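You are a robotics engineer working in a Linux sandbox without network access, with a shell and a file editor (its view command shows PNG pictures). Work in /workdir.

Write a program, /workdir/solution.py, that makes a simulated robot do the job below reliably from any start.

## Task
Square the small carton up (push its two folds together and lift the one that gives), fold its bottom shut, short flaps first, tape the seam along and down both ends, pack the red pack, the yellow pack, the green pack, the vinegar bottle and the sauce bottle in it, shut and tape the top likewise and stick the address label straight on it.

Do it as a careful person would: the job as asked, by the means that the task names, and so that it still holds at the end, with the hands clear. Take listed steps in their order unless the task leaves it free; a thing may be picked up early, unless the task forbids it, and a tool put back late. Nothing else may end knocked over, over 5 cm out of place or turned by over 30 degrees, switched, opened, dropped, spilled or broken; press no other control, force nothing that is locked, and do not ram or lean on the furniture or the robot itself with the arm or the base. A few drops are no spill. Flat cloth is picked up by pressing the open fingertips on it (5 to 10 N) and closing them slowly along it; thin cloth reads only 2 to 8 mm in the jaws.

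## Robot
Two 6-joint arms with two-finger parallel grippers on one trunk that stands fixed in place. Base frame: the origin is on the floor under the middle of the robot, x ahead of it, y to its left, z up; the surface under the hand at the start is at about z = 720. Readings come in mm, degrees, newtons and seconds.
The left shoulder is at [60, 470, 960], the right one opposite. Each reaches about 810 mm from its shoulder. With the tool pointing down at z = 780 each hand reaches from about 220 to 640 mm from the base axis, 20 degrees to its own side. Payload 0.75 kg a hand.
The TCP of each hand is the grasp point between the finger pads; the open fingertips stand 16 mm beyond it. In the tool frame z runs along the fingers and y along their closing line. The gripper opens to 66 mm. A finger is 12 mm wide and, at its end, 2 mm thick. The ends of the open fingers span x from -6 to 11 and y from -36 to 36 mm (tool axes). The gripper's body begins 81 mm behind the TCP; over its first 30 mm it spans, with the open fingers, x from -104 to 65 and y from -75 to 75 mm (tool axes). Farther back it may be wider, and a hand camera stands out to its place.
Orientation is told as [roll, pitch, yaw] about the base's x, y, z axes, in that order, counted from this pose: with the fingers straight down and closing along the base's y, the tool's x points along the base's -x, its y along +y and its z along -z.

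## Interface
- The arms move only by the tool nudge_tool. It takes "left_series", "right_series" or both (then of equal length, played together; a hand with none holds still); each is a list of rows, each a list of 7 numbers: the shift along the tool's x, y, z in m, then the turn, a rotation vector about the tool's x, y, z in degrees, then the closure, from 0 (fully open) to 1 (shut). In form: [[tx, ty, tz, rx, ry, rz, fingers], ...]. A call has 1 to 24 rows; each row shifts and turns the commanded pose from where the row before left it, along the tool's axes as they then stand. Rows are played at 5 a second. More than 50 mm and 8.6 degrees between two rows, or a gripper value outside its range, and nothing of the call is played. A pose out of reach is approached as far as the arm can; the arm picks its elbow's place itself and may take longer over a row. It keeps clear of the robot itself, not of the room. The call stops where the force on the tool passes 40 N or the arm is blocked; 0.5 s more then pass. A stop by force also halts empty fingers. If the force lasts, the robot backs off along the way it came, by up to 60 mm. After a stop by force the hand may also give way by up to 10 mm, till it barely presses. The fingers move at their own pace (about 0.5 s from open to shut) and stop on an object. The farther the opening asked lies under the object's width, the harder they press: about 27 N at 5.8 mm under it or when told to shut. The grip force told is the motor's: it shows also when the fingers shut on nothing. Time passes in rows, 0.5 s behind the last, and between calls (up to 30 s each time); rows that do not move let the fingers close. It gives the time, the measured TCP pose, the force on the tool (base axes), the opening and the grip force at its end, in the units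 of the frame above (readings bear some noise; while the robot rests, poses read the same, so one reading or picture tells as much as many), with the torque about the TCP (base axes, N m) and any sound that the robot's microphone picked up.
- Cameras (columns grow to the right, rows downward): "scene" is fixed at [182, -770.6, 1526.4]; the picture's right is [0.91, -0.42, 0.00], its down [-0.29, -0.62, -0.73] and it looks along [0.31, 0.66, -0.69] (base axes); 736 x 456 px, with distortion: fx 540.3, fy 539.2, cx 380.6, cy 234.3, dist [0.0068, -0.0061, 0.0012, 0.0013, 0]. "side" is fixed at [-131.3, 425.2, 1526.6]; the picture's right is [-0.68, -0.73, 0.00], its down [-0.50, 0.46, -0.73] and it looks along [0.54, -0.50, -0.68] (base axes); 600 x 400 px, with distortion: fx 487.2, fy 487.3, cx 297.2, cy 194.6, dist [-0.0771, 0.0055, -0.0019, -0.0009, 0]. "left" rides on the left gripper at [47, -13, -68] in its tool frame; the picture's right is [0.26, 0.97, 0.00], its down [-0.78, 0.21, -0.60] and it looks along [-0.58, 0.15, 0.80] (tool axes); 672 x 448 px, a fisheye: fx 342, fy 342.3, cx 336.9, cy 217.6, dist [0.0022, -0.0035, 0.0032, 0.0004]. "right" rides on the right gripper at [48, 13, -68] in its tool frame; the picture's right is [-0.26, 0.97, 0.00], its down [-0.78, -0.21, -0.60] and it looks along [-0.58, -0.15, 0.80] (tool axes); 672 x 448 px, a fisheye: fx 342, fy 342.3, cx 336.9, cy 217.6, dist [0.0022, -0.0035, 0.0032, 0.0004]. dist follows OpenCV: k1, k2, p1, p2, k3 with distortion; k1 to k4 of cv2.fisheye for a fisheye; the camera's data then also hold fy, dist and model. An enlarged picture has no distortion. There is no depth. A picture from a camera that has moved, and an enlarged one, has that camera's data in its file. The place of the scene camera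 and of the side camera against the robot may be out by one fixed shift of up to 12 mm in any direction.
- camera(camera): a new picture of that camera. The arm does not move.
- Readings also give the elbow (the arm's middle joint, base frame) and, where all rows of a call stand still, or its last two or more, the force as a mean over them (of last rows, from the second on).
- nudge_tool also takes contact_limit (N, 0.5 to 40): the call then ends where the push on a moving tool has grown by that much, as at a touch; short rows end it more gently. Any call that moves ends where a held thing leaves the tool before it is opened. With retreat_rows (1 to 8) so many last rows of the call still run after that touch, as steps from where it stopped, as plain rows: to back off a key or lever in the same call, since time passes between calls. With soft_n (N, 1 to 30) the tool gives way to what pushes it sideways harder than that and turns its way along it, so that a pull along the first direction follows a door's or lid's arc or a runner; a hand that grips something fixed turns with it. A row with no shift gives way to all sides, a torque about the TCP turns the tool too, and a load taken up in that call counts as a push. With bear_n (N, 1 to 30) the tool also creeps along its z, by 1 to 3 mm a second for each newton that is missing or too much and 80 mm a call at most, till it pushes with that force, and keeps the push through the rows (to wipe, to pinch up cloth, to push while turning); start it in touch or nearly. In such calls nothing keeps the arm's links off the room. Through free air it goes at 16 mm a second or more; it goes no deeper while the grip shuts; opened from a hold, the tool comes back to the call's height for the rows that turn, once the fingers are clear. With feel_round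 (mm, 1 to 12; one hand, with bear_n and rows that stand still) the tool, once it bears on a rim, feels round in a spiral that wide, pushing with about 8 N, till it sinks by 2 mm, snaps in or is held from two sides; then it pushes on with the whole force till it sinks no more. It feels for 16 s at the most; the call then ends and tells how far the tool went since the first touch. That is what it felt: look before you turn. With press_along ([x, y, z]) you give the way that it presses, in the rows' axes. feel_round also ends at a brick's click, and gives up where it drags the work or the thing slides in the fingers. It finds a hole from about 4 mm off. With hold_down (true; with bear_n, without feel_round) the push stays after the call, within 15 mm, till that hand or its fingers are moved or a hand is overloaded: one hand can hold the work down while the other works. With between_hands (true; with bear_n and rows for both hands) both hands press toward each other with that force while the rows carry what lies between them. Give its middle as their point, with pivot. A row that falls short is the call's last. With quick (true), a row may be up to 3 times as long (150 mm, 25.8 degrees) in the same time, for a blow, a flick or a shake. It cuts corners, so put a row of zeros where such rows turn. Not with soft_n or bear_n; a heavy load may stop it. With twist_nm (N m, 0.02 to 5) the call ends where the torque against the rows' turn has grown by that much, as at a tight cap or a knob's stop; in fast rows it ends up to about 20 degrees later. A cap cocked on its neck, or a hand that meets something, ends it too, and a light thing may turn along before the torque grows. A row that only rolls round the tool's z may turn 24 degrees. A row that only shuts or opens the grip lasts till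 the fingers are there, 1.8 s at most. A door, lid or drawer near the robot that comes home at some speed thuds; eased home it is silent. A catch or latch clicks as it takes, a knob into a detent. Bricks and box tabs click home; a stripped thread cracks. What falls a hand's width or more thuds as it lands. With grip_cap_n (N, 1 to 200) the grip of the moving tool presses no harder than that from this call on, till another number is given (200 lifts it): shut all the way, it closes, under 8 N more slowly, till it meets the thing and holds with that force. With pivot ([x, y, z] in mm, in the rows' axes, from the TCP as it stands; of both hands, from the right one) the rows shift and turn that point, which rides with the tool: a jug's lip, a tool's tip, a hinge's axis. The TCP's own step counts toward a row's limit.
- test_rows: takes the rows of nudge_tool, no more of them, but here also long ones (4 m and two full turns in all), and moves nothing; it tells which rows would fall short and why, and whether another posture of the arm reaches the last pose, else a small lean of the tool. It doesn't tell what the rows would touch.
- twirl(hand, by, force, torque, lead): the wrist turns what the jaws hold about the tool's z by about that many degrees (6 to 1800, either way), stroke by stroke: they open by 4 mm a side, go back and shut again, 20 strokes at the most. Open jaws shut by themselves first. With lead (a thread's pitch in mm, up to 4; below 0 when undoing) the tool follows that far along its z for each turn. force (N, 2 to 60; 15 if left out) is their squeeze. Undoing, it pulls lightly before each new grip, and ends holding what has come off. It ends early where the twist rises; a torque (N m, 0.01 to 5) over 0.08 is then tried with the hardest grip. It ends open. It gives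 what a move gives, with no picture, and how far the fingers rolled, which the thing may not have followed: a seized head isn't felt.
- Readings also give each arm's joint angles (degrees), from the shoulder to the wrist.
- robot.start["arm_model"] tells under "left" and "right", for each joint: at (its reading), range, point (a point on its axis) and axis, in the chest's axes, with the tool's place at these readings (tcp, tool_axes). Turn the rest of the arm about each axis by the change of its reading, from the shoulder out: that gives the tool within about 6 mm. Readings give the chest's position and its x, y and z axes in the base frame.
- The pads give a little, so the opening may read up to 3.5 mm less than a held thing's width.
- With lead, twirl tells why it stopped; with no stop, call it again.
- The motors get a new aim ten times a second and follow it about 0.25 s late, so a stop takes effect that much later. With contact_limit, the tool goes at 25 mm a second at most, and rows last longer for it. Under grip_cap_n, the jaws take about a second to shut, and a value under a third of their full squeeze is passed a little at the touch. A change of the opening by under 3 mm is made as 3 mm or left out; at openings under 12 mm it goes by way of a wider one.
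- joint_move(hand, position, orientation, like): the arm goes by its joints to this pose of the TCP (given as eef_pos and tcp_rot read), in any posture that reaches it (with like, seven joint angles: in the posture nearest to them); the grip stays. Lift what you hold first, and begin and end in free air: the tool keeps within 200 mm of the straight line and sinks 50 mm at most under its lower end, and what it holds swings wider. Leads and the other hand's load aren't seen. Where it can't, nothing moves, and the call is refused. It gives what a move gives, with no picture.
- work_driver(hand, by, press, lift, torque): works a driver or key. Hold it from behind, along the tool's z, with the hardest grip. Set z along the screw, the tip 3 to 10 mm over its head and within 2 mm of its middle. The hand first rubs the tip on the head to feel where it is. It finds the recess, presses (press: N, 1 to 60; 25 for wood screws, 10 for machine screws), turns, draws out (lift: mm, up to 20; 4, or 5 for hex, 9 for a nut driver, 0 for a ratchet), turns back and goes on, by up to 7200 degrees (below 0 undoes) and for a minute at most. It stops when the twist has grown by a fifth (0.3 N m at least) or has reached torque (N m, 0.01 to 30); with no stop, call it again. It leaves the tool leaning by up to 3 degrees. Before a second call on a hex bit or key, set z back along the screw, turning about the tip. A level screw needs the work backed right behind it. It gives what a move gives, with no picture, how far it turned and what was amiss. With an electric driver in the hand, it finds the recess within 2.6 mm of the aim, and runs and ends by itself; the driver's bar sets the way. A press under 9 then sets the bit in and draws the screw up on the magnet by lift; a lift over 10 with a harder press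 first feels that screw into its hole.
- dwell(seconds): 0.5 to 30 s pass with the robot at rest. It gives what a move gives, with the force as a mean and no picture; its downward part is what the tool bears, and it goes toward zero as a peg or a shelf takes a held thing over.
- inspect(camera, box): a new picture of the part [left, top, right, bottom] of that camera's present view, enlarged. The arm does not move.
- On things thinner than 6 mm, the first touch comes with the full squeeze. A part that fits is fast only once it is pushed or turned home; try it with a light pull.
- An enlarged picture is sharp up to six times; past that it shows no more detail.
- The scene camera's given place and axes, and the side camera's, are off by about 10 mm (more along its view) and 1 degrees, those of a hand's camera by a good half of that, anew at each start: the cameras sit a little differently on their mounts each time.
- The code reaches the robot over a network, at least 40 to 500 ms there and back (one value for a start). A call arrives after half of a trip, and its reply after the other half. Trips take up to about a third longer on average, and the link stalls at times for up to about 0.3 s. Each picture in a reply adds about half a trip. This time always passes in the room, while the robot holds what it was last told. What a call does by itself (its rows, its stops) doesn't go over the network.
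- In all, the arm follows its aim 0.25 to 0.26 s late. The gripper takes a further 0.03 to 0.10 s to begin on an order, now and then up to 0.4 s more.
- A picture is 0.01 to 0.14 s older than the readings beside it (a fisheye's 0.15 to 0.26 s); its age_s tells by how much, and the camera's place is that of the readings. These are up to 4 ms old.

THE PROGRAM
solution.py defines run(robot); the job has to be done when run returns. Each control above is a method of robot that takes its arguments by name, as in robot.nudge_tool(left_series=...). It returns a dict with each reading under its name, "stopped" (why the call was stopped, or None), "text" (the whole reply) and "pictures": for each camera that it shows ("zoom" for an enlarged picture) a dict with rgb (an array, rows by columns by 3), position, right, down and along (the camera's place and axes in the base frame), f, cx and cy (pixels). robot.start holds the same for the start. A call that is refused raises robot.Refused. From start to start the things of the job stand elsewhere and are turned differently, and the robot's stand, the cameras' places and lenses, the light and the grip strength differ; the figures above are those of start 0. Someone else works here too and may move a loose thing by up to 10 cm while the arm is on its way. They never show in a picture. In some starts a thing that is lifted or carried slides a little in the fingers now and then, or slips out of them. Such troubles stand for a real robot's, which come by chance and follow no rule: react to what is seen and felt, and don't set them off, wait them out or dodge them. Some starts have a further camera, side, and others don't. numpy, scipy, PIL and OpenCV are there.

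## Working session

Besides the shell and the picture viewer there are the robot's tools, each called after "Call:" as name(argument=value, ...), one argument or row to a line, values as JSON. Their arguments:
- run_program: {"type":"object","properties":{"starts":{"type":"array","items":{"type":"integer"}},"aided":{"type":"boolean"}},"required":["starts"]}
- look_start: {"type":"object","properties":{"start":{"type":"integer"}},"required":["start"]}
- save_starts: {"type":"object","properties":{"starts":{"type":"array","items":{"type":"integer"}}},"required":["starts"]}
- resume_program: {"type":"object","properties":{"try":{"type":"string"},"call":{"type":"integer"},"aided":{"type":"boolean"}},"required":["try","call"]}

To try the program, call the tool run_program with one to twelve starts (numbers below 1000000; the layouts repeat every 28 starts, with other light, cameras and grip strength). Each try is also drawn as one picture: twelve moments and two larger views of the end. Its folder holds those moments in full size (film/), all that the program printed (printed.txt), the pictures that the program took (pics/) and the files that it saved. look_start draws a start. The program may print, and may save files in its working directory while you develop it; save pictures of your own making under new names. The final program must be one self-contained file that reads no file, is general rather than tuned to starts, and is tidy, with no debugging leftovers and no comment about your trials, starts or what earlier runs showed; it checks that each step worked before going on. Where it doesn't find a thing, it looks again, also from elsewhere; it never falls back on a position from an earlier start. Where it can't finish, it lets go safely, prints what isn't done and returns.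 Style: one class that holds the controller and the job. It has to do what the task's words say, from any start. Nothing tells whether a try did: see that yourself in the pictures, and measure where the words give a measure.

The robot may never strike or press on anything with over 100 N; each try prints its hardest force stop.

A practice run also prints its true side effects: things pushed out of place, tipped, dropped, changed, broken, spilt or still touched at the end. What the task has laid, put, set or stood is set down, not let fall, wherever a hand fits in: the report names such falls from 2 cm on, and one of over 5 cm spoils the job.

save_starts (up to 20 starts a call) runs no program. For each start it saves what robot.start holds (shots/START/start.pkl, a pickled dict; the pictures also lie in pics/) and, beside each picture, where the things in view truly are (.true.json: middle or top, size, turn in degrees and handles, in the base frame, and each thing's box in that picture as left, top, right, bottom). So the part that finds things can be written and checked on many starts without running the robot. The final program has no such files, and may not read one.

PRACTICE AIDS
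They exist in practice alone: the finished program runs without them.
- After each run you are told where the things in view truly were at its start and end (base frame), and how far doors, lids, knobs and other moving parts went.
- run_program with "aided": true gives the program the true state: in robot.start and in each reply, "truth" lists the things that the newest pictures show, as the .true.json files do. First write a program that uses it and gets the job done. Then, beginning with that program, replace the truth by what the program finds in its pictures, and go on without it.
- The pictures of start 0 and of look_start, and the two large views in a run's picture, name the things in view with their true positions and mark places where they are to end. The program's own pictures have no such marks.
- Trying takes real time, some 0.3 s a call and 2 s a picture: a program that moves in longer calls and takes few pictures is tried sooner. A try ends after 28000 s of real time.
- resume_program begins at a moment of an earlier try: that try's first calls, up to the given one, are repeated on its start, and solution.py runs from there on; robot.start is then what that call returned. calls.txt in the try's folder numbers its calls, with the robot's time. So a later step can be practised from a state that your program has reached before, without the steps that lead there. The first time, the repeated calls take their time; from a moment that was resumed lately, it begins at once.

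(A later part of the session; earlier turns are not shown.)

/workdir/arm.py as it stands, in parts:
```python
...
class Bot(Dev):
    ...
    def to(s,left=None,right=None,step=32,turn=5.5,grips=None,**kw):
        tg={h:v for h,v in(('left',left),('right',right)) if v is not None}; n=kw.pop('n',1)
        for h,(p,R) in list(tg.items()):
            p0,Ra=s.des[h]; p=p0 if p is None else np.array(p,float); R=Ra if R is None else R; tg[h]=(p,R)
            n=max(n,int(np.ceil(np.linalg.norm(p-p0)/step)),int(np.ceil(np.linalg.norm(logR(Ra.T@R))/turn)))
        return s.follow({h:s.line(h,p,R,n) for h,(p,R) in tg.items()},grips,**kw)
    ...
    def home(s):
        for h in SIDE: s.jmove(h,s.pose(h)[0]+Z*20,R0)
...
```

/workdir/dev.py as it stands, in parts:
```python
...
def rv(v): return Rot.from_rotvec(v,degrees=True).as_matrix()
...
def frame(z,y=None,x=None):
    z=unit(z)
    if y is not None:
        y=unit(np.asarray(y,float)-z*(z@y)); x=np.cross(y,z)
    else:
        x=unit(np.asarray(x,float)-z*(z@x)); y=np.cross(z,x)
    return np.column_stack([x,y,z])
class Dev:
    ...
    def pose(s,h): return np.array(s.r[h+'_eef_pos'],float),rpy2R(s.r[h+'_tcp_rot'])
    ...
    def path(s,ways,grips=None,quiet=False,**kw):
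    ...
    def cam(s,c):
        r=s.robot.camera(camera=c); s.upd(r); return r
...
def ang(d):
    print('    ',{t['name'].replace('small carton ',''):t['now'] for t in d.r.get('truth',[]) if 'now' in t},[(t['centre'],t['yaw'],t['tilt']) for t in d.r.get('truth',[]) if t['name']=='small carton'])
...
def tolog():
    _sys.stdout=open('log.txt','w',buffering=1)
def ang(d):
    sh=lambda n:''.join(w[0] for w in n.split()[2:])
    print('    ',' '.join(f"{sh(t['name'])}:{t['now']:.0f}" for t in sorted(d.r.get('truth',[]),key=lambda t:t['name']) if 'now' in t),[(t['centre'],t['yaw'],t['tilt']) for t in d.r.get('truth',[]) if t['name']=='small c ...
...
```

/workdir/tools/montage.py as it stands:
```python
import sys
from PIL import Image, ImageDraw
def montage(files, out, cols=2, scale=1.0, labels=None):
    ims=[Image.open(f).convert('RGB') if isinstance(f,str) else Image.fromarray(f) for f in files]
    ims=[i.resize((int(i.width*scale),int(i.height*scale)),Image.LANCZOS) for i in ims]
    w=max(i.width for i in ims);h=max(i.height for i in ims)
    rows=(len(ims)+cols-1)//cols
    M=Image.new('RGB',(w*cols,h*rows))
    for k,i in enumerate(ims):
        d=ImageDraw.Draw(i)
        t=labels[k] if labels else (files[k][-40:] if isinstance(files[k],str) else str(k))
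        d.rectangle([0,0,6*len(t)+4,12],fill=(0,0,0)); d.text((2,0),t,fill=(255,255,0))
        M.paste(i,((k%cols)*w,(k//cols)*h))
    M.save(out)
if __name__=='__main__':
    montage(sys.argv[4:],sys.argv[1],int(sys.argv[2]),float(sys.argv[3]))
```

View /workdir/view/m.png

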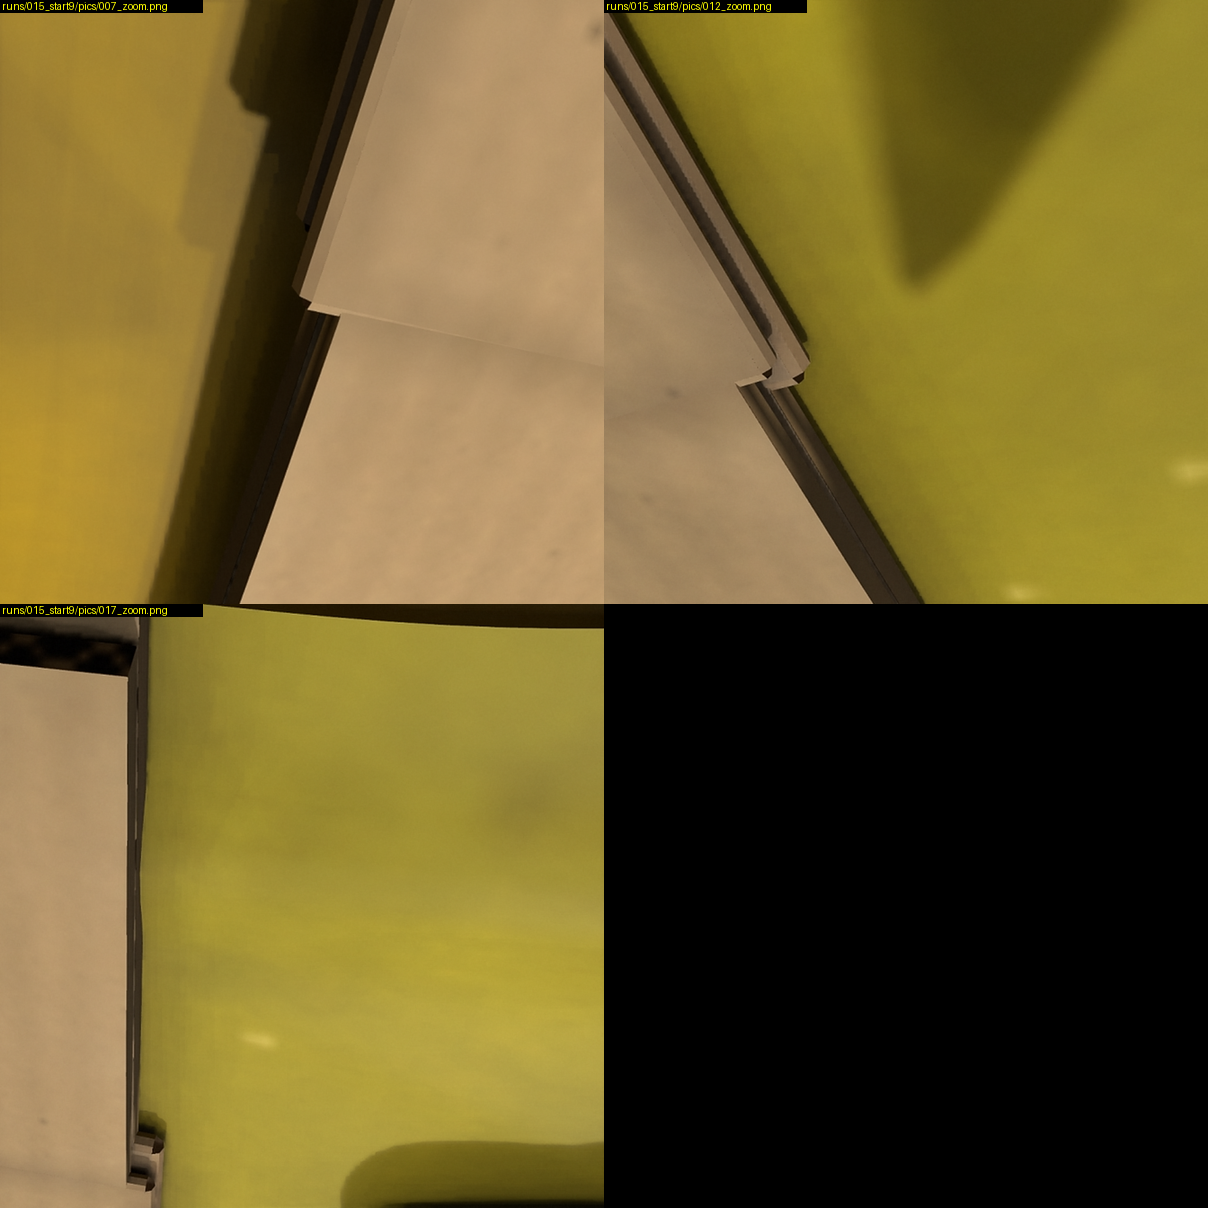

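```bash
cd /workdir; ls; ls runs; cat dev.py
```

```text
__pycache__
arm.py
dev.py
kin.py
pics
runs
shots
solution.py
start0
tools
view
003_start0
004_start0
005_start0
006_start13
007_start24
008_start13
009_start13
010_start13
010_start2
011_start11
012_start13
012_start2
013_start13
014_start13
015_start9
"""Development helpers (not part of the final program)."""
import numpy as np, json, pickle
from scipy.spatial.transform import Rotation as Rot
np.set_printoptions(precision=1,suppress=True,linewidth=160)
R0=np.diag([-1.,1,-1])
def unit(v):
    v=np.asarray(v,float); return v/np.linalg.norm(v)
def rpy2R(r): return Rot.from_euler('xyz',r,degrees=True).as_matrix()@R0
def R2rpy(R): return Rot.from_matrix(R@R0).as_euler('xyz',degrees=True)
def rv(v): return Rot.from_rotvec(v,degrees=True).as_matrix()
def Rz(a): return rv([0,0,a])
def Ry(a): return rv([0,a,0])
def Rx(a): return rv([a,0,0])
def logR(R): return Rot.from_matrix(R).as_rotvec(degrees=True)
def frame(z,y=None,x=None):
    z=unit(z)
    if y is not None:
        y=unit(np.asarray(y,float)-z*(z@y)); x=np.cross(y,z)
    else:
        x=unit(np.asarray(x,float)-z*(z@x)); y=np.cross(z,x)
    return np.column_stack([x,y,z])
class Dev:
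    def __init__(s,robot,cmd=None):
        s.robot=robot; s.r=robot.start; s.n=0
        s.cmd={h:s.pose(h) for h in('left','right')}
        s.grip={h:(0. if s.r[h+'_width']>64 else 1-s.r[h+'_width']/66 if s.r[h+'_gripper_force']<2 else 1.) for h in('left','right')}
        s.T={}; s.upd(s.r)
    def upd(s,r):
        for t in r.get('truth',[]): s.T[t['name']]=t
    def pose(s,h): return np.array(s.r[h+'_eef_pos'],float),rpy2R(s.r[h+'_tcp_rot'])
    def rows(s,h,way,grip):
        p,R=s.cmd[h]; out=[]
        for (q,Q),g in zip(way,grip):
            out.append([*(R.T@(q-p)/1000),*logR(R.T@Q),g]); p,R=q,Q
        return [[float(x) for x in r] for r in out]
    def path(s,ways,grips=None,quiet=False,**kw):
        n=len(next(iter(ways.values())))
        for i in range(0,n,24):
            a={}
            for h,w in ways.items():
                g=(grips or {}).get(h,s.grip[h]); g=[g]*n if np.isscalar(g) else g
                a[h+'_series']=s.rows(h,w[i:i+24],g[i:i+24]); s.grip[h]=g[min(i+23,n-1)]
                s.cmd[h]=w[min(i+23,n-1)]
            s.r=s.robot.nudge_tool(**a,**kw); s.upd(s.r)
            if not quiet: s.show(ways)
            if s.r['stopped']:
                for h in ways: s.cmd[h]=s.pose(h)
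                break
        return s.r
    def show(s,hands=('left','right')):
        r=s.r
        for h in hands:
            p,R=s.pose(h)
            print(f"t{r['t']:.0f} {h[0]} p{p} e{p-s.cmd[h][0]} er{logR(R@s.cmd[h][1].T)} F{np.array(r[h+'_force'])} w{r[h+'_width']} g{r[h+'_gripper_force']} q{np.array(r[h+'_joint angles']).round().astype(int)}",r['stopped'] or '')
        for k,v in r.items():
            if not k.startswith(('left_','right_','chest','left j','right j')) and k not in('t','text','stopped','truth','pictures'): print('   ',k,v)
    def go(s,left=None,right=None,step=40,turn=7,grips=None,**kw):
        tg={h:v for h,v in(('left',left),('right',right)) if v is not None}; n=1
        for h,(p,R) in list(tg.items()):
            p0,Ra=s.cmd[h]; p=p0 if p is None else np.array(p,float); R=Ra if R is None else R; tg[h]=(p,R)
            n=max(n,int(np.ceil(np.linalg.norm(p-p0)/step)),int(np.ceil(np.linalg.norm(logR(Ra.T@R))/turn)))
        ways={}
        for h,(p,R) in tg.items():
            p0,Ra=s.cmd[h]; w=logR(Ra.T@R)
            ways[h]=[(p0+(p-p0)*k/n,Ra@rv(w*k/n)) for k in range(1,n+1)]
        return s.path(ways,grips,**kw)
    def setgrip(s,h,g,n=3,**kw): return s.path({h:[s.cmd[h]]*n},{h:g},**kw)
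    def cam(s,c):
        r=s.robot.camera(camera=c); s.upd(r); return r
    def zoom(s,c,box):
        r=s.robot.inspect(camera=c,box=[int(b) for b in box]); s.upd(r); return r
    def zoomat(s,c,P,half):
        cam=s.robot.start['pictures'][c] if c in s.robot.start.get('pictures',{}) and c in('scene','side') else CAMS[c]
        u,v=project(cam,[P])[0]; H,W=cam['rgb'].shape[:2]
        return s.zoom(c,[max(0,u-half*1.6),max(0,v-half),min(W,u+half*1.6),min(H,v+half)])
    def truth(s,*keys):
        for t in s.r.get('truth',[]):
            if any(k in t['name'] for k in keys): print('   ',{k:v for k,v in t.items() if k not in('box','moves','shut_open','handles')})
CAMS={}
def project(cam,P):
    P=np.atleast_2d(np.asarray(P,float))-np.array(cam['position'])
    X=P@np.array([cam['right'],cam['down'],cam['along']]).T
    x,y=X[:,0]/X[:,2],X[:,1]/X[:,2]; m=cam.get('model'); f=cam['f']; fy=cam.get('fy',f)
    if m=='fisheye':
        r=np.hypot(X[:,0],X[:,1]); th=np.arctan2(r,X[:,2]); k=cam['dist']
        td=th*(1+k[0]*th**2+k[1]*th**4+k[2]*th**6+k[3]*th**8); x,y=X[:,0]/r*td,X[:,1]/r*td
    elif m=='radial':
        k1,k2,p1,p2,k3=cam['dist']; r2=x*x+y*y; d=1+k1*r2+k2*r2**2+k3*r2**3
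        x,y=x*d+2*p1*x*y+p2*(r2+2*x*x),y*d+p1*(r2+2*y*y)+2*p2*x*y
    return np.column_stack([f*x+cam['cx'],fy*y+cam['cy']])
def settle(d,tg,n=2,tol=1.5,**kw):
    """tg: hand->(p,R); move and correct by the readings"""
    d.go(**tg,quiet=True,**kw)
    for i in range(n):
        new={}
        for h,(p,R) in tg.items():
            q,Q=d.pose(h); e=np.array(p)-q; er=logR(R@Q.T)
            if np.linalg.norm(e)>tol or np.linalg.norm(er)>1: new[h]=(d.cmd[h][0]+e*.8,rv(er*.8)@d.cmd[h][1])
        if not new: break
        d.go(**new,quiet=True)
    for h,(p,R) in tg.items():
        q,Q=d.pose(h); print('settled',h,q,'err',q-p,logR(Q@R.T),'cmd-',d.cmd[h][0]-p,'F',np.array(d.r[h+'_force']))
def ang(d):
    print('    ',{t['name'].replace('small carton ',''):t['now'] for t in d.r.get('truth',[]) if 'now' in t},[(t['centre'],t['yaw'],t['tilt']) for t in d.r.get('truth',[]) if t['name']=='small carton'])
import sys as _sys
def tolog():
    _sys.stdout=open('log.txt','w',buffering=1)
def ang(d):
    sh=lambda n:''.join(w[0] for w in n.split()[2:])
    print('    ',' '.join(f"{sh(t['name'])}:{t['now']:.0f}" for t in sorted(d.r.get('truth',[]),key=lambda t:t['name']) if 'now' in t),[(t['centre'],t['yaw'],t['tilt']) for t in d.r.get('truth',[]) if t['name']=='small carton'])
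Z=np.array([0,0,1.])
```

```bash
cd /workdir; cat kin.py; cat arm.py; cat solution.py; cat tools/*.sh
```

```text
import numpy as np
from dev import *
L1=np.hypot(300,59.55); A1=np.degrees(np.arctan2(59.55,300)); L2=300.; L3=199.7
SIDE={'left':1,'right':-1}
def q6(r,h): return np.array(r[h+'_joint angles'],float)[[0,1,3,4,5,6]]
def chain(h,q):
    """joint points, axes, tcp, R"""
    s=SIDE[h]; S=np.array([60,470.*s,960])
    A=Rz(-s*q[0]); B=A@Ry(q[1]); E=S+B@[59.55,0,300]
    C=B@Ry(q[2]-90); W=E+C@[L2,0,0]
    D=C@Rx(SG[h][0]*q[3]); F=D@Ry(q[4]); G=F@Rx(SG[h][1]*q[5])
    R=np.column_stack([-G[:,2],G[:,1],G[:,0]])
    pts=[S,S,E,W,W,W]; ax=[-s*Z,A[:,1],A[:,1],SG[h][0]*C[:,0],D[:,1],SG[h][1]*F[:,0]]
    return np.array(pts),np.array(ax),W+L3*G[:,0],R
SG={'left':(-1,-1),'right':(1,1)}
def fk(h,q): return chain(h,q)[2:]
def ik(h,p,R,like=None):
    s=SIDE[h]; W=np.array(p)-L3*R[:,2]-[60,470*s,960]
    az=np.degrees(np.arctan2(W[1],W[0])); r=np.hypot(W[0],W[1]); d=np.hypot(r,W[2])
    if d>L1+L2: return None
    el=np.degrees(np.arctan2(W[2],r)); a=np.degrees(np.arccos((L1*L1+d*d-L2*L2)/(2*L1*d))); b=np.degrees(np.arccos((L2*L2+d*d-L1*L1)/(2*L2*d)))
    q2=90-(el+a)-A1; q3=90-q2-(el-b)
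    C=Rz(az)@Ry(q2+q3-90); G=np.column_stack([R[:,2],R[:,1],-R[:,0]]); M=C.T@G
    q5=np.degrees(np.arccos(np.clip(M[0,0],-1,1))); q4=np.degrees(np.arctan2(M[1,0],-M[2,0])); q6_=np.degrees(np.arctan2(M[0,1],M[0,2]))
    w=lambda x:(x+180)%360-180
    c=[np.array([-s*az,q2,q3,SG[h][0]*w(q4+k),sg*q5,SG[h][1]*w(q6_+k)]) for k,sg in((0,1),(180,-1))]
    return c[0] if like is None else min(c,key=lambda x:np.abs(x-like)[3:].sum())
def jac(h,q):
    P,A,t,R=chain(h,q)
    return np.vstack([np.cross(A,t-P).T/1000,A.T])
LO=np.array([-175,-104,2,-175,-105,-175.]); HI=np.array([175,70,178,175,126,175.])
from kin import *
KP=np.array([81,300,350,60,100,30.])
FR=np.array([.2,.68,.5,.25,.22,.18])
def grav(h,q):
    P,A,t,R=chain(h,q); g=np.array([0,0,-9.81]); tq=lambda pt,n:np.array([A[i]@np.cross((pt-P[i])/1000,g) if i<n else 0 for i in range(6)])
    return np.array([tq(P[2],2),tq(P[3],3),tq(P[3]+R[:,2]*100,6),tq(P[3]-R[:,0]*30,6)])
SAG=np.array([[0,0,0,0,0,0],[0,0,.277,0,0,0],[0,.208,-.101,.406,.246,0],[0,0,0,0,0,.134]])
def sag(h,q): return (grav(h,q)*SAG).sum(0)
class Bot(Dev):
    def __init__(s,robot,state=None):
        Dev.__init__(s,robot)
        s.des={h:s.pose(h) for h in SIDE}; s.sgn={h:np.zeros(6) for h in SIDE}; s.bias={h:np.zeros(6) for h in SIDE}; s.log=[]
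        s.qd={h:s.q(h) for h in SIDE}; s.calls=0; s.push={h:np.zeros(3) for h in SIDE}
        if state: s.__dict__.update(state)
    def state(s): return {k:__import__('copy').deepcopy(getattr(s,k)) for k in('cmd','des','sgn','bias','qd','grip','T','push')}
    def q(s,h): return ik(h,*s.pose(h),q6(s.r,h))
    def jmove(s,h,p,R,like=None):
        q=ik(h,p,R,like); pc,Rc=fk(h,q-sag(h,q)-s.bias[h])
        s.r=s.robot.joint_move(hand=h,position=[float(x) for x in pc],orientation=[float(x) for x in R2rpy(Rc)],like=[float(x) for x in np.insert(q,2,0)])
        s.cmd[h]=(pc,Rc); s.des[h]=(np.array(p,float),R); s.qd[h]=s.q(h); s.sgn[h]=np.zeros(6); s.upd(s.r)
    def follow(s,ways,grips=None,free=True,say=False,push=None,**kw):
        cw={}
        for h,w in ways.items():
            qp=s.q(h) if free else s.qd[h]; sg=s.sgn[h]; out=[]
            F0=s.push[h]; F1=np.array((push or {}).get(h,F0),float); s.push[h]=F1
            for k,(p,R) in enumerate(w):
                q=ik(h,p,R,qp)
                assert q is not None,('unreachable',h,p)
                if (q<LO).any() or (q>HI).any(): print('LIMIT',h,q)
                sg=np.clip(sg+(q-qp)/.15,-1,1); qp=q
                F=F0+(F1-F0)*(k+1)/len(w); J=jac(h,q)
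                out.append(fk(h,q+FR*sg-sag(h,q)-s.bias[h]+np.degrees((J[:3].T@F+J[3:].T@np.cross(R[:,2]*.016,F))/KP)))
            cw[h]=out; s.sgn[h]=sg; s.qd[h]=qp; s.des[h]=w[-1]
        r=s.path(cw,grips,quiet=True,**kw)
        for h in ways:
            e=s.q(h)-s.qd[h]; s.log.append((h,s.qd[h],s.sgn[h],e+s.bias[h]))
            if r['stopped']: s.push[h]=np.zeros(3); s.des[h]=s.pose(h); s.qd[h]=s.q(h); s.sgn[h]=np.zeros(6)
            elif free: s.bias[h]=s.bias[h]+s.gain*e
        if say or r['stopped']: s.say(ways)
        return r
    gain=.4
    def say(s,hands):
        r=s.r
        for h in hands:
            p,R=s.pose(h)
            print(f"t{r['t']:.0f} {h[0]} p{p} e{p-s.des[h][0]} er{logR(R@s.des[h][1].T)} F{np.array(r[h+'_force'])} w{r[h+'_width']} g{r[h+'_gripper_force']:.0f} q{s.q(h).round().astype(int)}")
        if r['stopped']: print('   STOP',r['stopped'][:150])
        for k,v in r.items():
            if not k.startswith(('left_','right_','chest','left j','right j','stop')) and k not in('t','text','truth','pictures'): print('   ',k,v)
    def line(s,h,p,R,n):
        p0,Ra=s.des[h]; w=logR(Ra.T@R)
        return [(p0+(p-p0)*k/n,Ra@rv(w*k/n)) for k in range(1,n+1)]
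    def to(s,left=None,right=None,step=32,turn=5.5,grips=None,**kw):
        tg={h:v for h,v in(('left',left),('right',right)) if v is not None}; n=kw.pop('n',1)
        for h,(p,R) in list(tg.items()):
            p0,Ra=s.des[h]; p=p0 if p is None else np.array(p,float); R=Ra if R is None else R; tg[h]=(p,R)
            n=max(n,int(np.ceil(np.linalg.norm(p-p0)/step)),int(np.ceil(np.linalg.norm(logR(Ra.T@R))/turn)))
        return s.follow({h:s.line(h,p,R,n) for h,(p,R) in tg.items()},grips,**kw)
    def by(s,left=None,right=None,**kw):
        return s.to(**{h:(s.des[h][0]+v,None) for h,v in(('left',left),('right',right)) if v is not None},**kw)
    def home(s):
        for h in SIDE: s.jmove(h,s.pose(h)[0]+Z*20,R0)
CAMPOS={'left':np.array([47,-13,-68.]),'right':np.array([48,13,-68.])}
def lookpose(h,eye,target,up=None,px_up=18):
    """tool pose that puts the camera at eye, target px_up degrees above the picture's middle; up = direction of the tool's +x"""
    s=SIDE[h]; ca=unit([-.58,.15*s,.8]); ca=Ry(px_up)@ca
    R=frame(np.array(target,float)-eye,x=np.array(up if up is not None else [-1,0,0.],float))@frame(ca,x=np.array([1.,0,0])).T
    return np.array(eye,float)-R@CAMPOS[h],R
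def handzoom(d,h,P,half):
    p,R=d.pose(h); s=SIDE[h]
    cam=dict(position=p+R@CAMPOS[h],right=R@unit([.26*s,.97,0]),down=R@unit([-.78,.21*s,-.6]),along=R@unit([-.58,.15*s,.8]),f=342,cx=336.9,cy=217.6,model='fisheye',dist=[0,0,0,0])
    u,v=project(cam,[P])[0]
    return d.zoom(h,[max(0,u-half),max(0,v-half),min(672,u+half),min(448,v+half)])
import sys,os; sys.path.insert(0,'/workdir')
from arm import *
def run(robot):
    tolog(); d=Bot(robot); d.home()
    c=d.T['small carton']; C=np.array(c['centre'],float); a=np.radians(c['yaw']); u=np.array([np.cos(a),np.sin(a),0]); w=np.cross(Z,u)
    L=C-110*u; Rr=C+260*u; L[2]=Rr[2]=726
    d.to(left=([330,400,1050],R0))
    for P,e in((Rr+w*140,w*130+u*30+Z*90),(Rr+w*140-u*220,w*110+u*90+Z*90)):
        p,R=lookpose('right',P+e,P,up=-Z+w*-.2,px_up=25); print(p,R2rpy(R),ik('right',p,R))
    for h,P,e in(('right',Rr+w*64,u*50-w*60+Z*85),('left',L+w*64,-u*50-w*60+Z*85),('left',L-w*143,-u*20-w*90+Z*60),('right',Rr-w*143,u*20-w*90+Z*60)):
        p,R=lookpose(h,P+e,P,up=-Z,px_up=28); print(p,R2rpy(R),ik(h,p,R))
        d.to(**{h:(p+Z*80,R)}); d.to(**{h:(p,R)},say=1); handzoom(d,h,P,70); d.to(**{h:(p+Z*120+[0,SIDE[h]*50,0],R)})
#!/bin/bash
# montage of the pictures of the last run: last.sh cols scale [pattern] [run]
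cd /workdir; R=${4:-$(ls -d runs/* | sort -V | tail -1)}
python3 tools/montage.py view/m.png $1 $2 $(ls $R/pics/*.png | grep -v '/000_' | grep -E "${3:-.}")
#!/bin/bash
cd /workdir; R=$(ls -d runs/* | sort -V | tail -1); cat $R/log.txt | cut -c1-${1:-220}
```

View /workdir/start0/pics/000_scene.png

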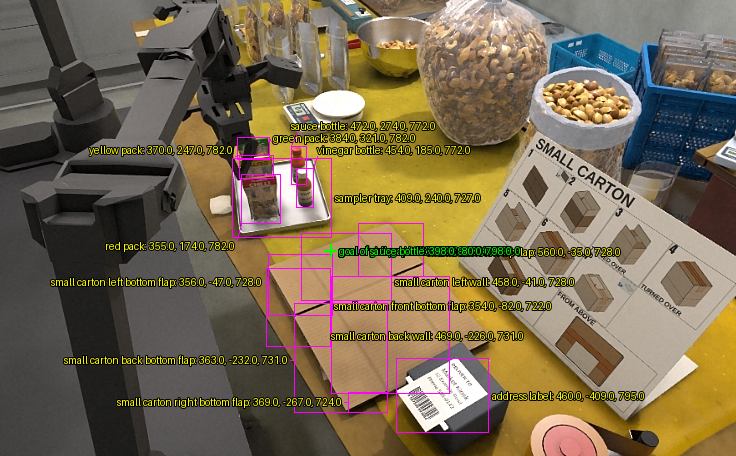

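```bash
cd /workdir; ls runs/003_start0/pics; python3 -c "
import json
t=json.load(open('shots/13/pics/000_scene.true.json')) if __import__('os').path.exists('shots/13/pics/000_scene.true.json') else None
print(type(t))
import glob; print(glob.glob('shots/13/*'), glob.glob('shots/13/*/*'))
"; cat runs/015_start9/log.txt | head -30; ls runs/015_start9 runs/015_start9/pics
```

```text
000_left.json
000_left.png
000_right.json
000_right.png
000_scene.json
000_scene.png
000_side.json
000_side.png
001_zoom.json
001_zoom.png
002_zoom.json
002_zoom.png
003_zoom.json
003_zoom.png
004_zoom.json
004_zoom.png
005_zoom.json
005_zoom.png
006_zoom.json
006_zoom.png
007_zoom.json
007_zoom.png
010_right.json
010_right.png
011_zoom.json
011_zoom.png
<class 'dict'>
['shots/13/start.pkl', 'shots/13/pics'] ['shots/13/pics/000_scene.png', 'shots/13/pics/000_left.json', 'shots/13/pics/000_left.png', 'shots/13/pics/000_side.true.json', 'shots/13/pics/000_scene.json', 'shots/13/pics/000_scene.true.json', 'shots/13/pics/000_right.true.json', 'shots/13/pics/000_right.png', 'shots/13/pics/000_left.true.json', 'shots/13/pics/000_side.json', 'shots/13/pics/000_right.json', 'shots/13/pics/000_side.png']
[ 618.  -195.6  801.1] [ 13.  -45.1 163. ] None
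[615.2   0.  803. ] [ 20.3 -45.9 128.3] None
[ 493.8 -192.3  781.5] [  8.7 -34.7  40.8] [ 26.2  34.4 105.8  65.5  18.5 -76.9]
t8 r p[ 495.4 -187.8  794.4] e[ 1.6  4.5 12.9] er[ 0.3 -1.8  1.1] F[-7.3 -4.  18.6] w64.8 g0 q[ 27  33 106  66  18 -78]
[486.6 181.1 780.9] [ -8.7 -34.7 -38.8] [ 28.6  34.1 106.6  66.7  15.7 -74.6]
t14 l p[485.7 182.3 780.4] e[-0.9  1.2 -0.5] er[ 0.3 -0.2 -0.1] F[ 0.8 -0.1  1. ] w66.0 g0 q[ 29  34 107  67  15 -75]
[269.7 179.8 776.2] [ -8.7 -49.1 -11.5] [  73.2   26.8  143.1 -122.    43.7  176.3]
t19 l p[269.6 178.5 831.2] e[-0.1 -1.3 55. ] er[-0.3 -0.  -0.1] F[ 0.3 -0.9  1.3] w66.0 g0 q[ 73  13 144  70 -38 -20]
    left hand out of reach, approached as far as the arm can row 2 (row 2: the arm would meet the robot's body; short by 25.0 mm and 1.0 degrees)
[ 276.9 -198.9  777. ] [  8.7 -49.1  13.5] [  69.1   25.9  147.1 -131.1   44.8 -179.5]
runs/015_start9:
calls.txt
film
film.png
log.txt
pics
printed.txt
solution.py

runs/015_start9/pics:
000_left.json
000_left.png
000_right.json
000_right.png
000_scene.json
000_scene.png
000_side.json
000_side.png
007_zoom.json
007_zoom.png
012_zoom.json
012_zoom.png
017_zoom.json
017_zoom.png
```

```bash
cd /workdir; python3 -c "
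import json
t=json.load(open('shots/13/pics/000_scene.true.json'))
for k,v in t.items():
    if isinstance(v,list):
        for x in v: print(x)
    else: print(k,v)
"; python3 tools/montage.py view/m.png 2 1 runs/003_start0/pics/011_zoom.png runs/003_start0/pics/002_zoom.png runs/003_start0/pics/003_zoom.png runs/003_start0/pics/001_zoom.png
```

```text
time_s 0.0
{'name': 'small carton', 'centre': [396.0, 50.0, 722.0], 'size': [220.0, 136.0, 4.0], 'yaw': -91.0, 'tilt': 0, 'foot_top_z': [720.0, 723.0], 'box': [362, 318, 473, 378]}
{'name': 'red pack', 'centre': [400.0, 326.0, 782.0], 'size': [72.0, 35.0, 112.0], 'yaw': 91.0, 'tilt': 0, 'foot_top_z': [726.0, 838.0], 'box': [534, 334, 593, 395]}
{'name': 'small carton inside', 'top': [334.0, 52.0, 798.0], 'size': [208.0, 138.0], 'yaw': -91.0}
{'name': 'yellow pack', 'centre': [325.0, 320.0, 782.0], 'size': [72.0, 35.0, 112.0], 'yaw': 94.0, 'tilt': 0, 'foot_top_z': [726.0, 838.0], 'box': [542, 299, 599, 345]}
{'name': 'green pack', 'centre': [250.0, 314.0, 782.0], 'size': [72.0, 35.0, 112.0], 'yaw': 97.0, 'tilt': 0, 'foot_top_z': [726.0, 838.0], 'box': [549, 269, 604, 312]}
{'name': 'vinegar bottle', 'centre': [363.0, 418.0, 772.0], 'size': [34.0, 34.0, 92.0], 'yaw': 94.0, 'tilt': 0, 'foot_top_z': [726.0, 818.0], 'box': [605, 349, 639, 395]}
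{'name': 'sauce bottle', 'centre': [273.0, 411.0, 772.0], 'size': [34.0, 34.0, 92.0], 'yaw': 94.0, 'tilt': 0, 'foot_top_z': [726.0, 818.0], 'box': [610, 307, 643, 352]}
{'name': 'address label', 'centre': [442.0, -327.0, 795.0], 'size': [76.0, 114.0, 0.0], 'yaw': -86.0, 'tilt': 0, 'foot_top_z': [794.0, 796.0], 'box': [175, 224, 243, 274]}
{'name': 'small carton front bottom flap', 'centre': [289.0, 53.0, 722.0], 'handles': [[260.0, 89.0, 722.0]], 'moves': 'turns', 'axis': [0.02, 1.0, 0.0], 'pivot': [327.0, 52.0, 722.0], 'now': 0.0, 'shut_open': [90.0, 0.0], 'box': [398, 264, 485, 318]}
{'name': 'small carton left bottom flap', 'centre': [294.0, 88.0, 728.0], 'handles': [[264.0, 64.0, 729.0]], 'moves': 'turns', 'axis': [-0.02, -1.0, 0.03], 'pivot': [332.0, 87.0, 728.0], 'now': 0.0, 'shut_open': [90.0, 0.0], 'box': [400, 263, 485, 318]}
{'name': 'small carton back bottom flap', 'centre': [286.0, -97.0, 731.0], 'handles': [[255.0, -132.0, 731.0]], 'moves': 'turns', 'axis': [-0.02, -1.0, 0.0], 'pivot': [324.0, -98.0, 731.0], 'now': 0.0, 'shut_open': [90.0, 0.0], 'box': [302, 228, 414, 287]}
{'name': 'small carton left wall', 'centre': [396.0, 85.0, 728.0], 'moves': 'turns', 'axis': [-1.0, 0.02, 0.0], 'pivot': [395.0, 10.0, 729.0], 'now': 2.0, 'shut_open': [90.0, 0.0], 'box': [366, 289, 473, 375]}
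{'name': 'small carton back wall', 'centre': [392.0, -100.0, 731.0], 'moves': 'turns', 'axis': [-1.0, 0.02, 0.0], 'pivot': [390.0, -210.0, 729.0], 'now': 178.0, 'shut_open': [90.0, 0.0], 'box': [261, 250, 399, 341]}
{'name': 'small carton right bottom flap', 'centre': [289.0, -132.0, 724.0], 'handles': [[260.0, -108.0, 724.0]], 'moves': 'turns', 'axis': [0.02, 1.0, -0.03], 'pivot': [327.0, -133.0, 724.0], 'now': -0.0, 'shut_open': [90.0, 0.0]}
{'name': 'sampler tray', 'centre': [322.0, 360.0, 727.0], 'size': [200.0, 250.0, 15.0], 'yaw': 94.0, 'tilt': 0, 'foot_top_z': [720.0, 735.0], 'box': [513, 287, 651, 437]}
{'name': 'small carton right wall', 'centre': [391.0, -135.0, 724.0], 'moves': 'turns', 'axis': [-1.0, 0.02, 0.0], 'pivot': [393.0, -60.0, 723.0], 'now': 2.0, 'shut_open': [90.0, 0.0]}
```

View /workdir/view/m.png

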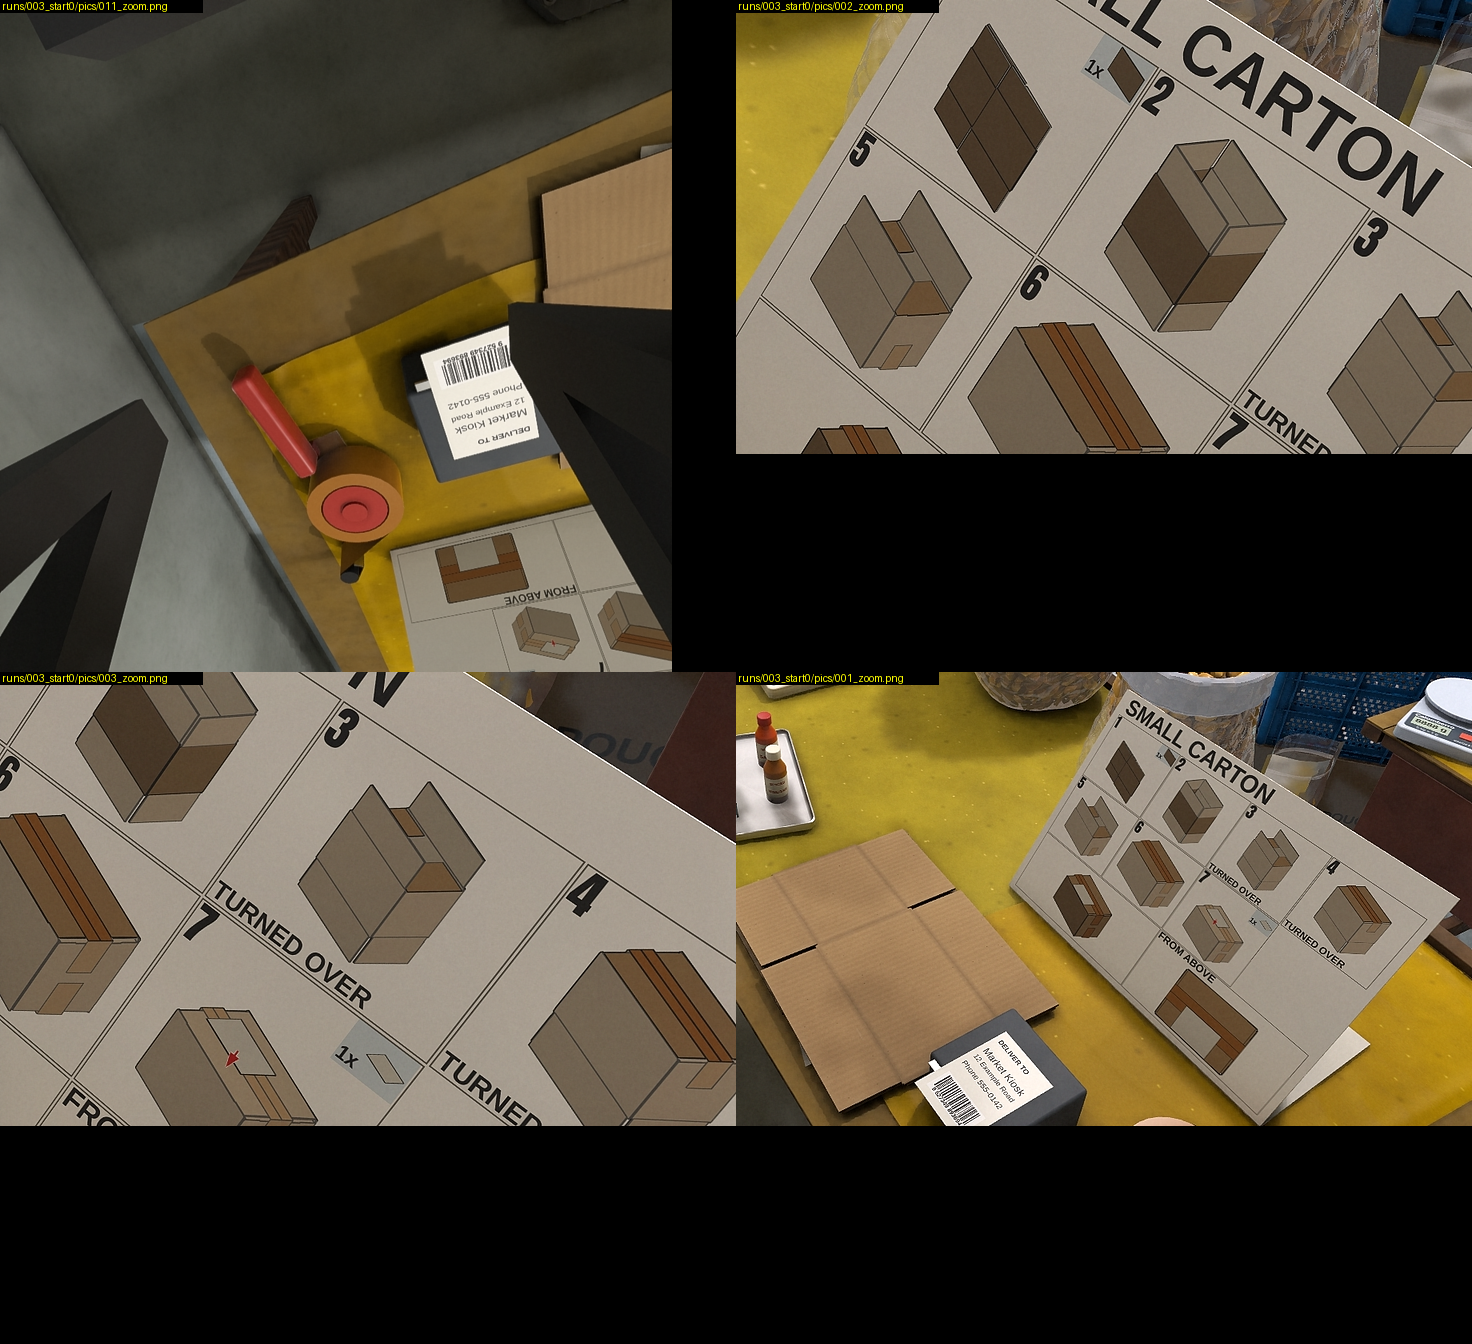

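```bash
cd /workdir
python3 - <<'EOF'
s=open('/workdir/dev.py').read()
s=s.replace("{t['now']:.0f}","{t['now']:.1f}")
open('/workdir/dev.py','w').write(s)
s=open('/workdir/arm.py').read()
s=s.replace("elif free: s.bias[h]=s.bias[h]+s.gain*e","elif free and not any('reach' in k for k in r) and np.abs(e).max()<1.5: s.bias[h]=s.bias[h]+s.gain*e")
open('/workdir/arm.py','w').write(s)
EOF
cat > solution.py <<'EOF'
import sys,os; sys.path.insert(0,'/workdir')
from arm import *
def run(robot):
    tolog(); d=Bot(robot); d.home()
    c=d.T['small carton']; C=np.array(c['centre'],float); a=np.radians(c['yaw']); u=np.array([np.cos(a),np.sin(a),0]); w=np.cross(Z,u)
    L=C-110*u; Rr=C+260*u; L[2]=Rr[2]=720
    lean=10
    RL=frame(rv(w*-lean)@-Z,y=-u); RR=frame(rv(w*lean)@-Z,y=-u)
    print(RL[:,2],RR[:,2])
    tl=np.array([2,33,16.]); tr=np.array([2,-33,16.])
    def P(l,r): return dict(left=(l-RL@tl,RL),right=(r-RR@tr,RR))
    def tips(): 
        a,A=d.pose('left'); b,B=d.pose('right'); return a+A@tl,b+B@tr
    d.to(**P(L-u*12+Z*120,Rr+u*12+Z*120)); d.to(**P(L-u*12+Z*25,Rr+u*12+Z*25),say=1);d.to(**P(L-u*12+Z*15,Rr+u*12+Z*15),say=1)
    d.to(**P(L-u*12-Z*5,Rr+u*12-Z*5),step=3,free=False,say=1); zl,zr=[t[2]-720 for t in tips()]; print('table',zl,zr)
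    for hl,hr in((2,9),(2,6),(3.5,11),(2,2)):
        print('== trial',hl,hr)
        d.to(**P(L-u*12+Z*(zl+20),Rr+u*12+Z*(zr+20)))
        d.to(**P(L-u*12+Z*(zl+hl),Rr+u*12+Z*(zr+hr)),step=5)
        d.to(**P(L-u*6+Z*(zl+hl),Rr+u*6+Z*(zr+hr)),step=3); print(tips())
        for F in(5,12,20,28):
            d.to(**P(L+u*2+Z*(zl+hl),Rr-u*2+Z*(zr+hr)),n=4,free=False,push={'left':u*F,'right':-u*F},say=1); print(tips()); ang(d)
            if d.r['stopped'] or d.T['small carton left wall']['now']>8: break
        d.cam('left'); d.cam('right')
        if d.T['small carton left wall']['now']>8: break
        for k in (5,10):
            d.to(**P(L+u*2+Z*(zl+hl),Rr-u*2+Z*(zr+hr+k)),n=3,free=False,say=1); ang(d)
        if d.T['small carton left wall']['now']>8: break
        d.to(**P(L+u*2+Z*(zl+hl),Rr-u*2+Z*(zr+hr)),n=3,free=False,push={'left':u*0,'right':-u*0})
        d.to(**P(L-u*12+Z*(zl+hl+3),Rr+u*12+Z*(zr+hr+3)),n=3,free=False); ang(d)
    d.cam('scene')
EOF
```

```text
(no output)
```

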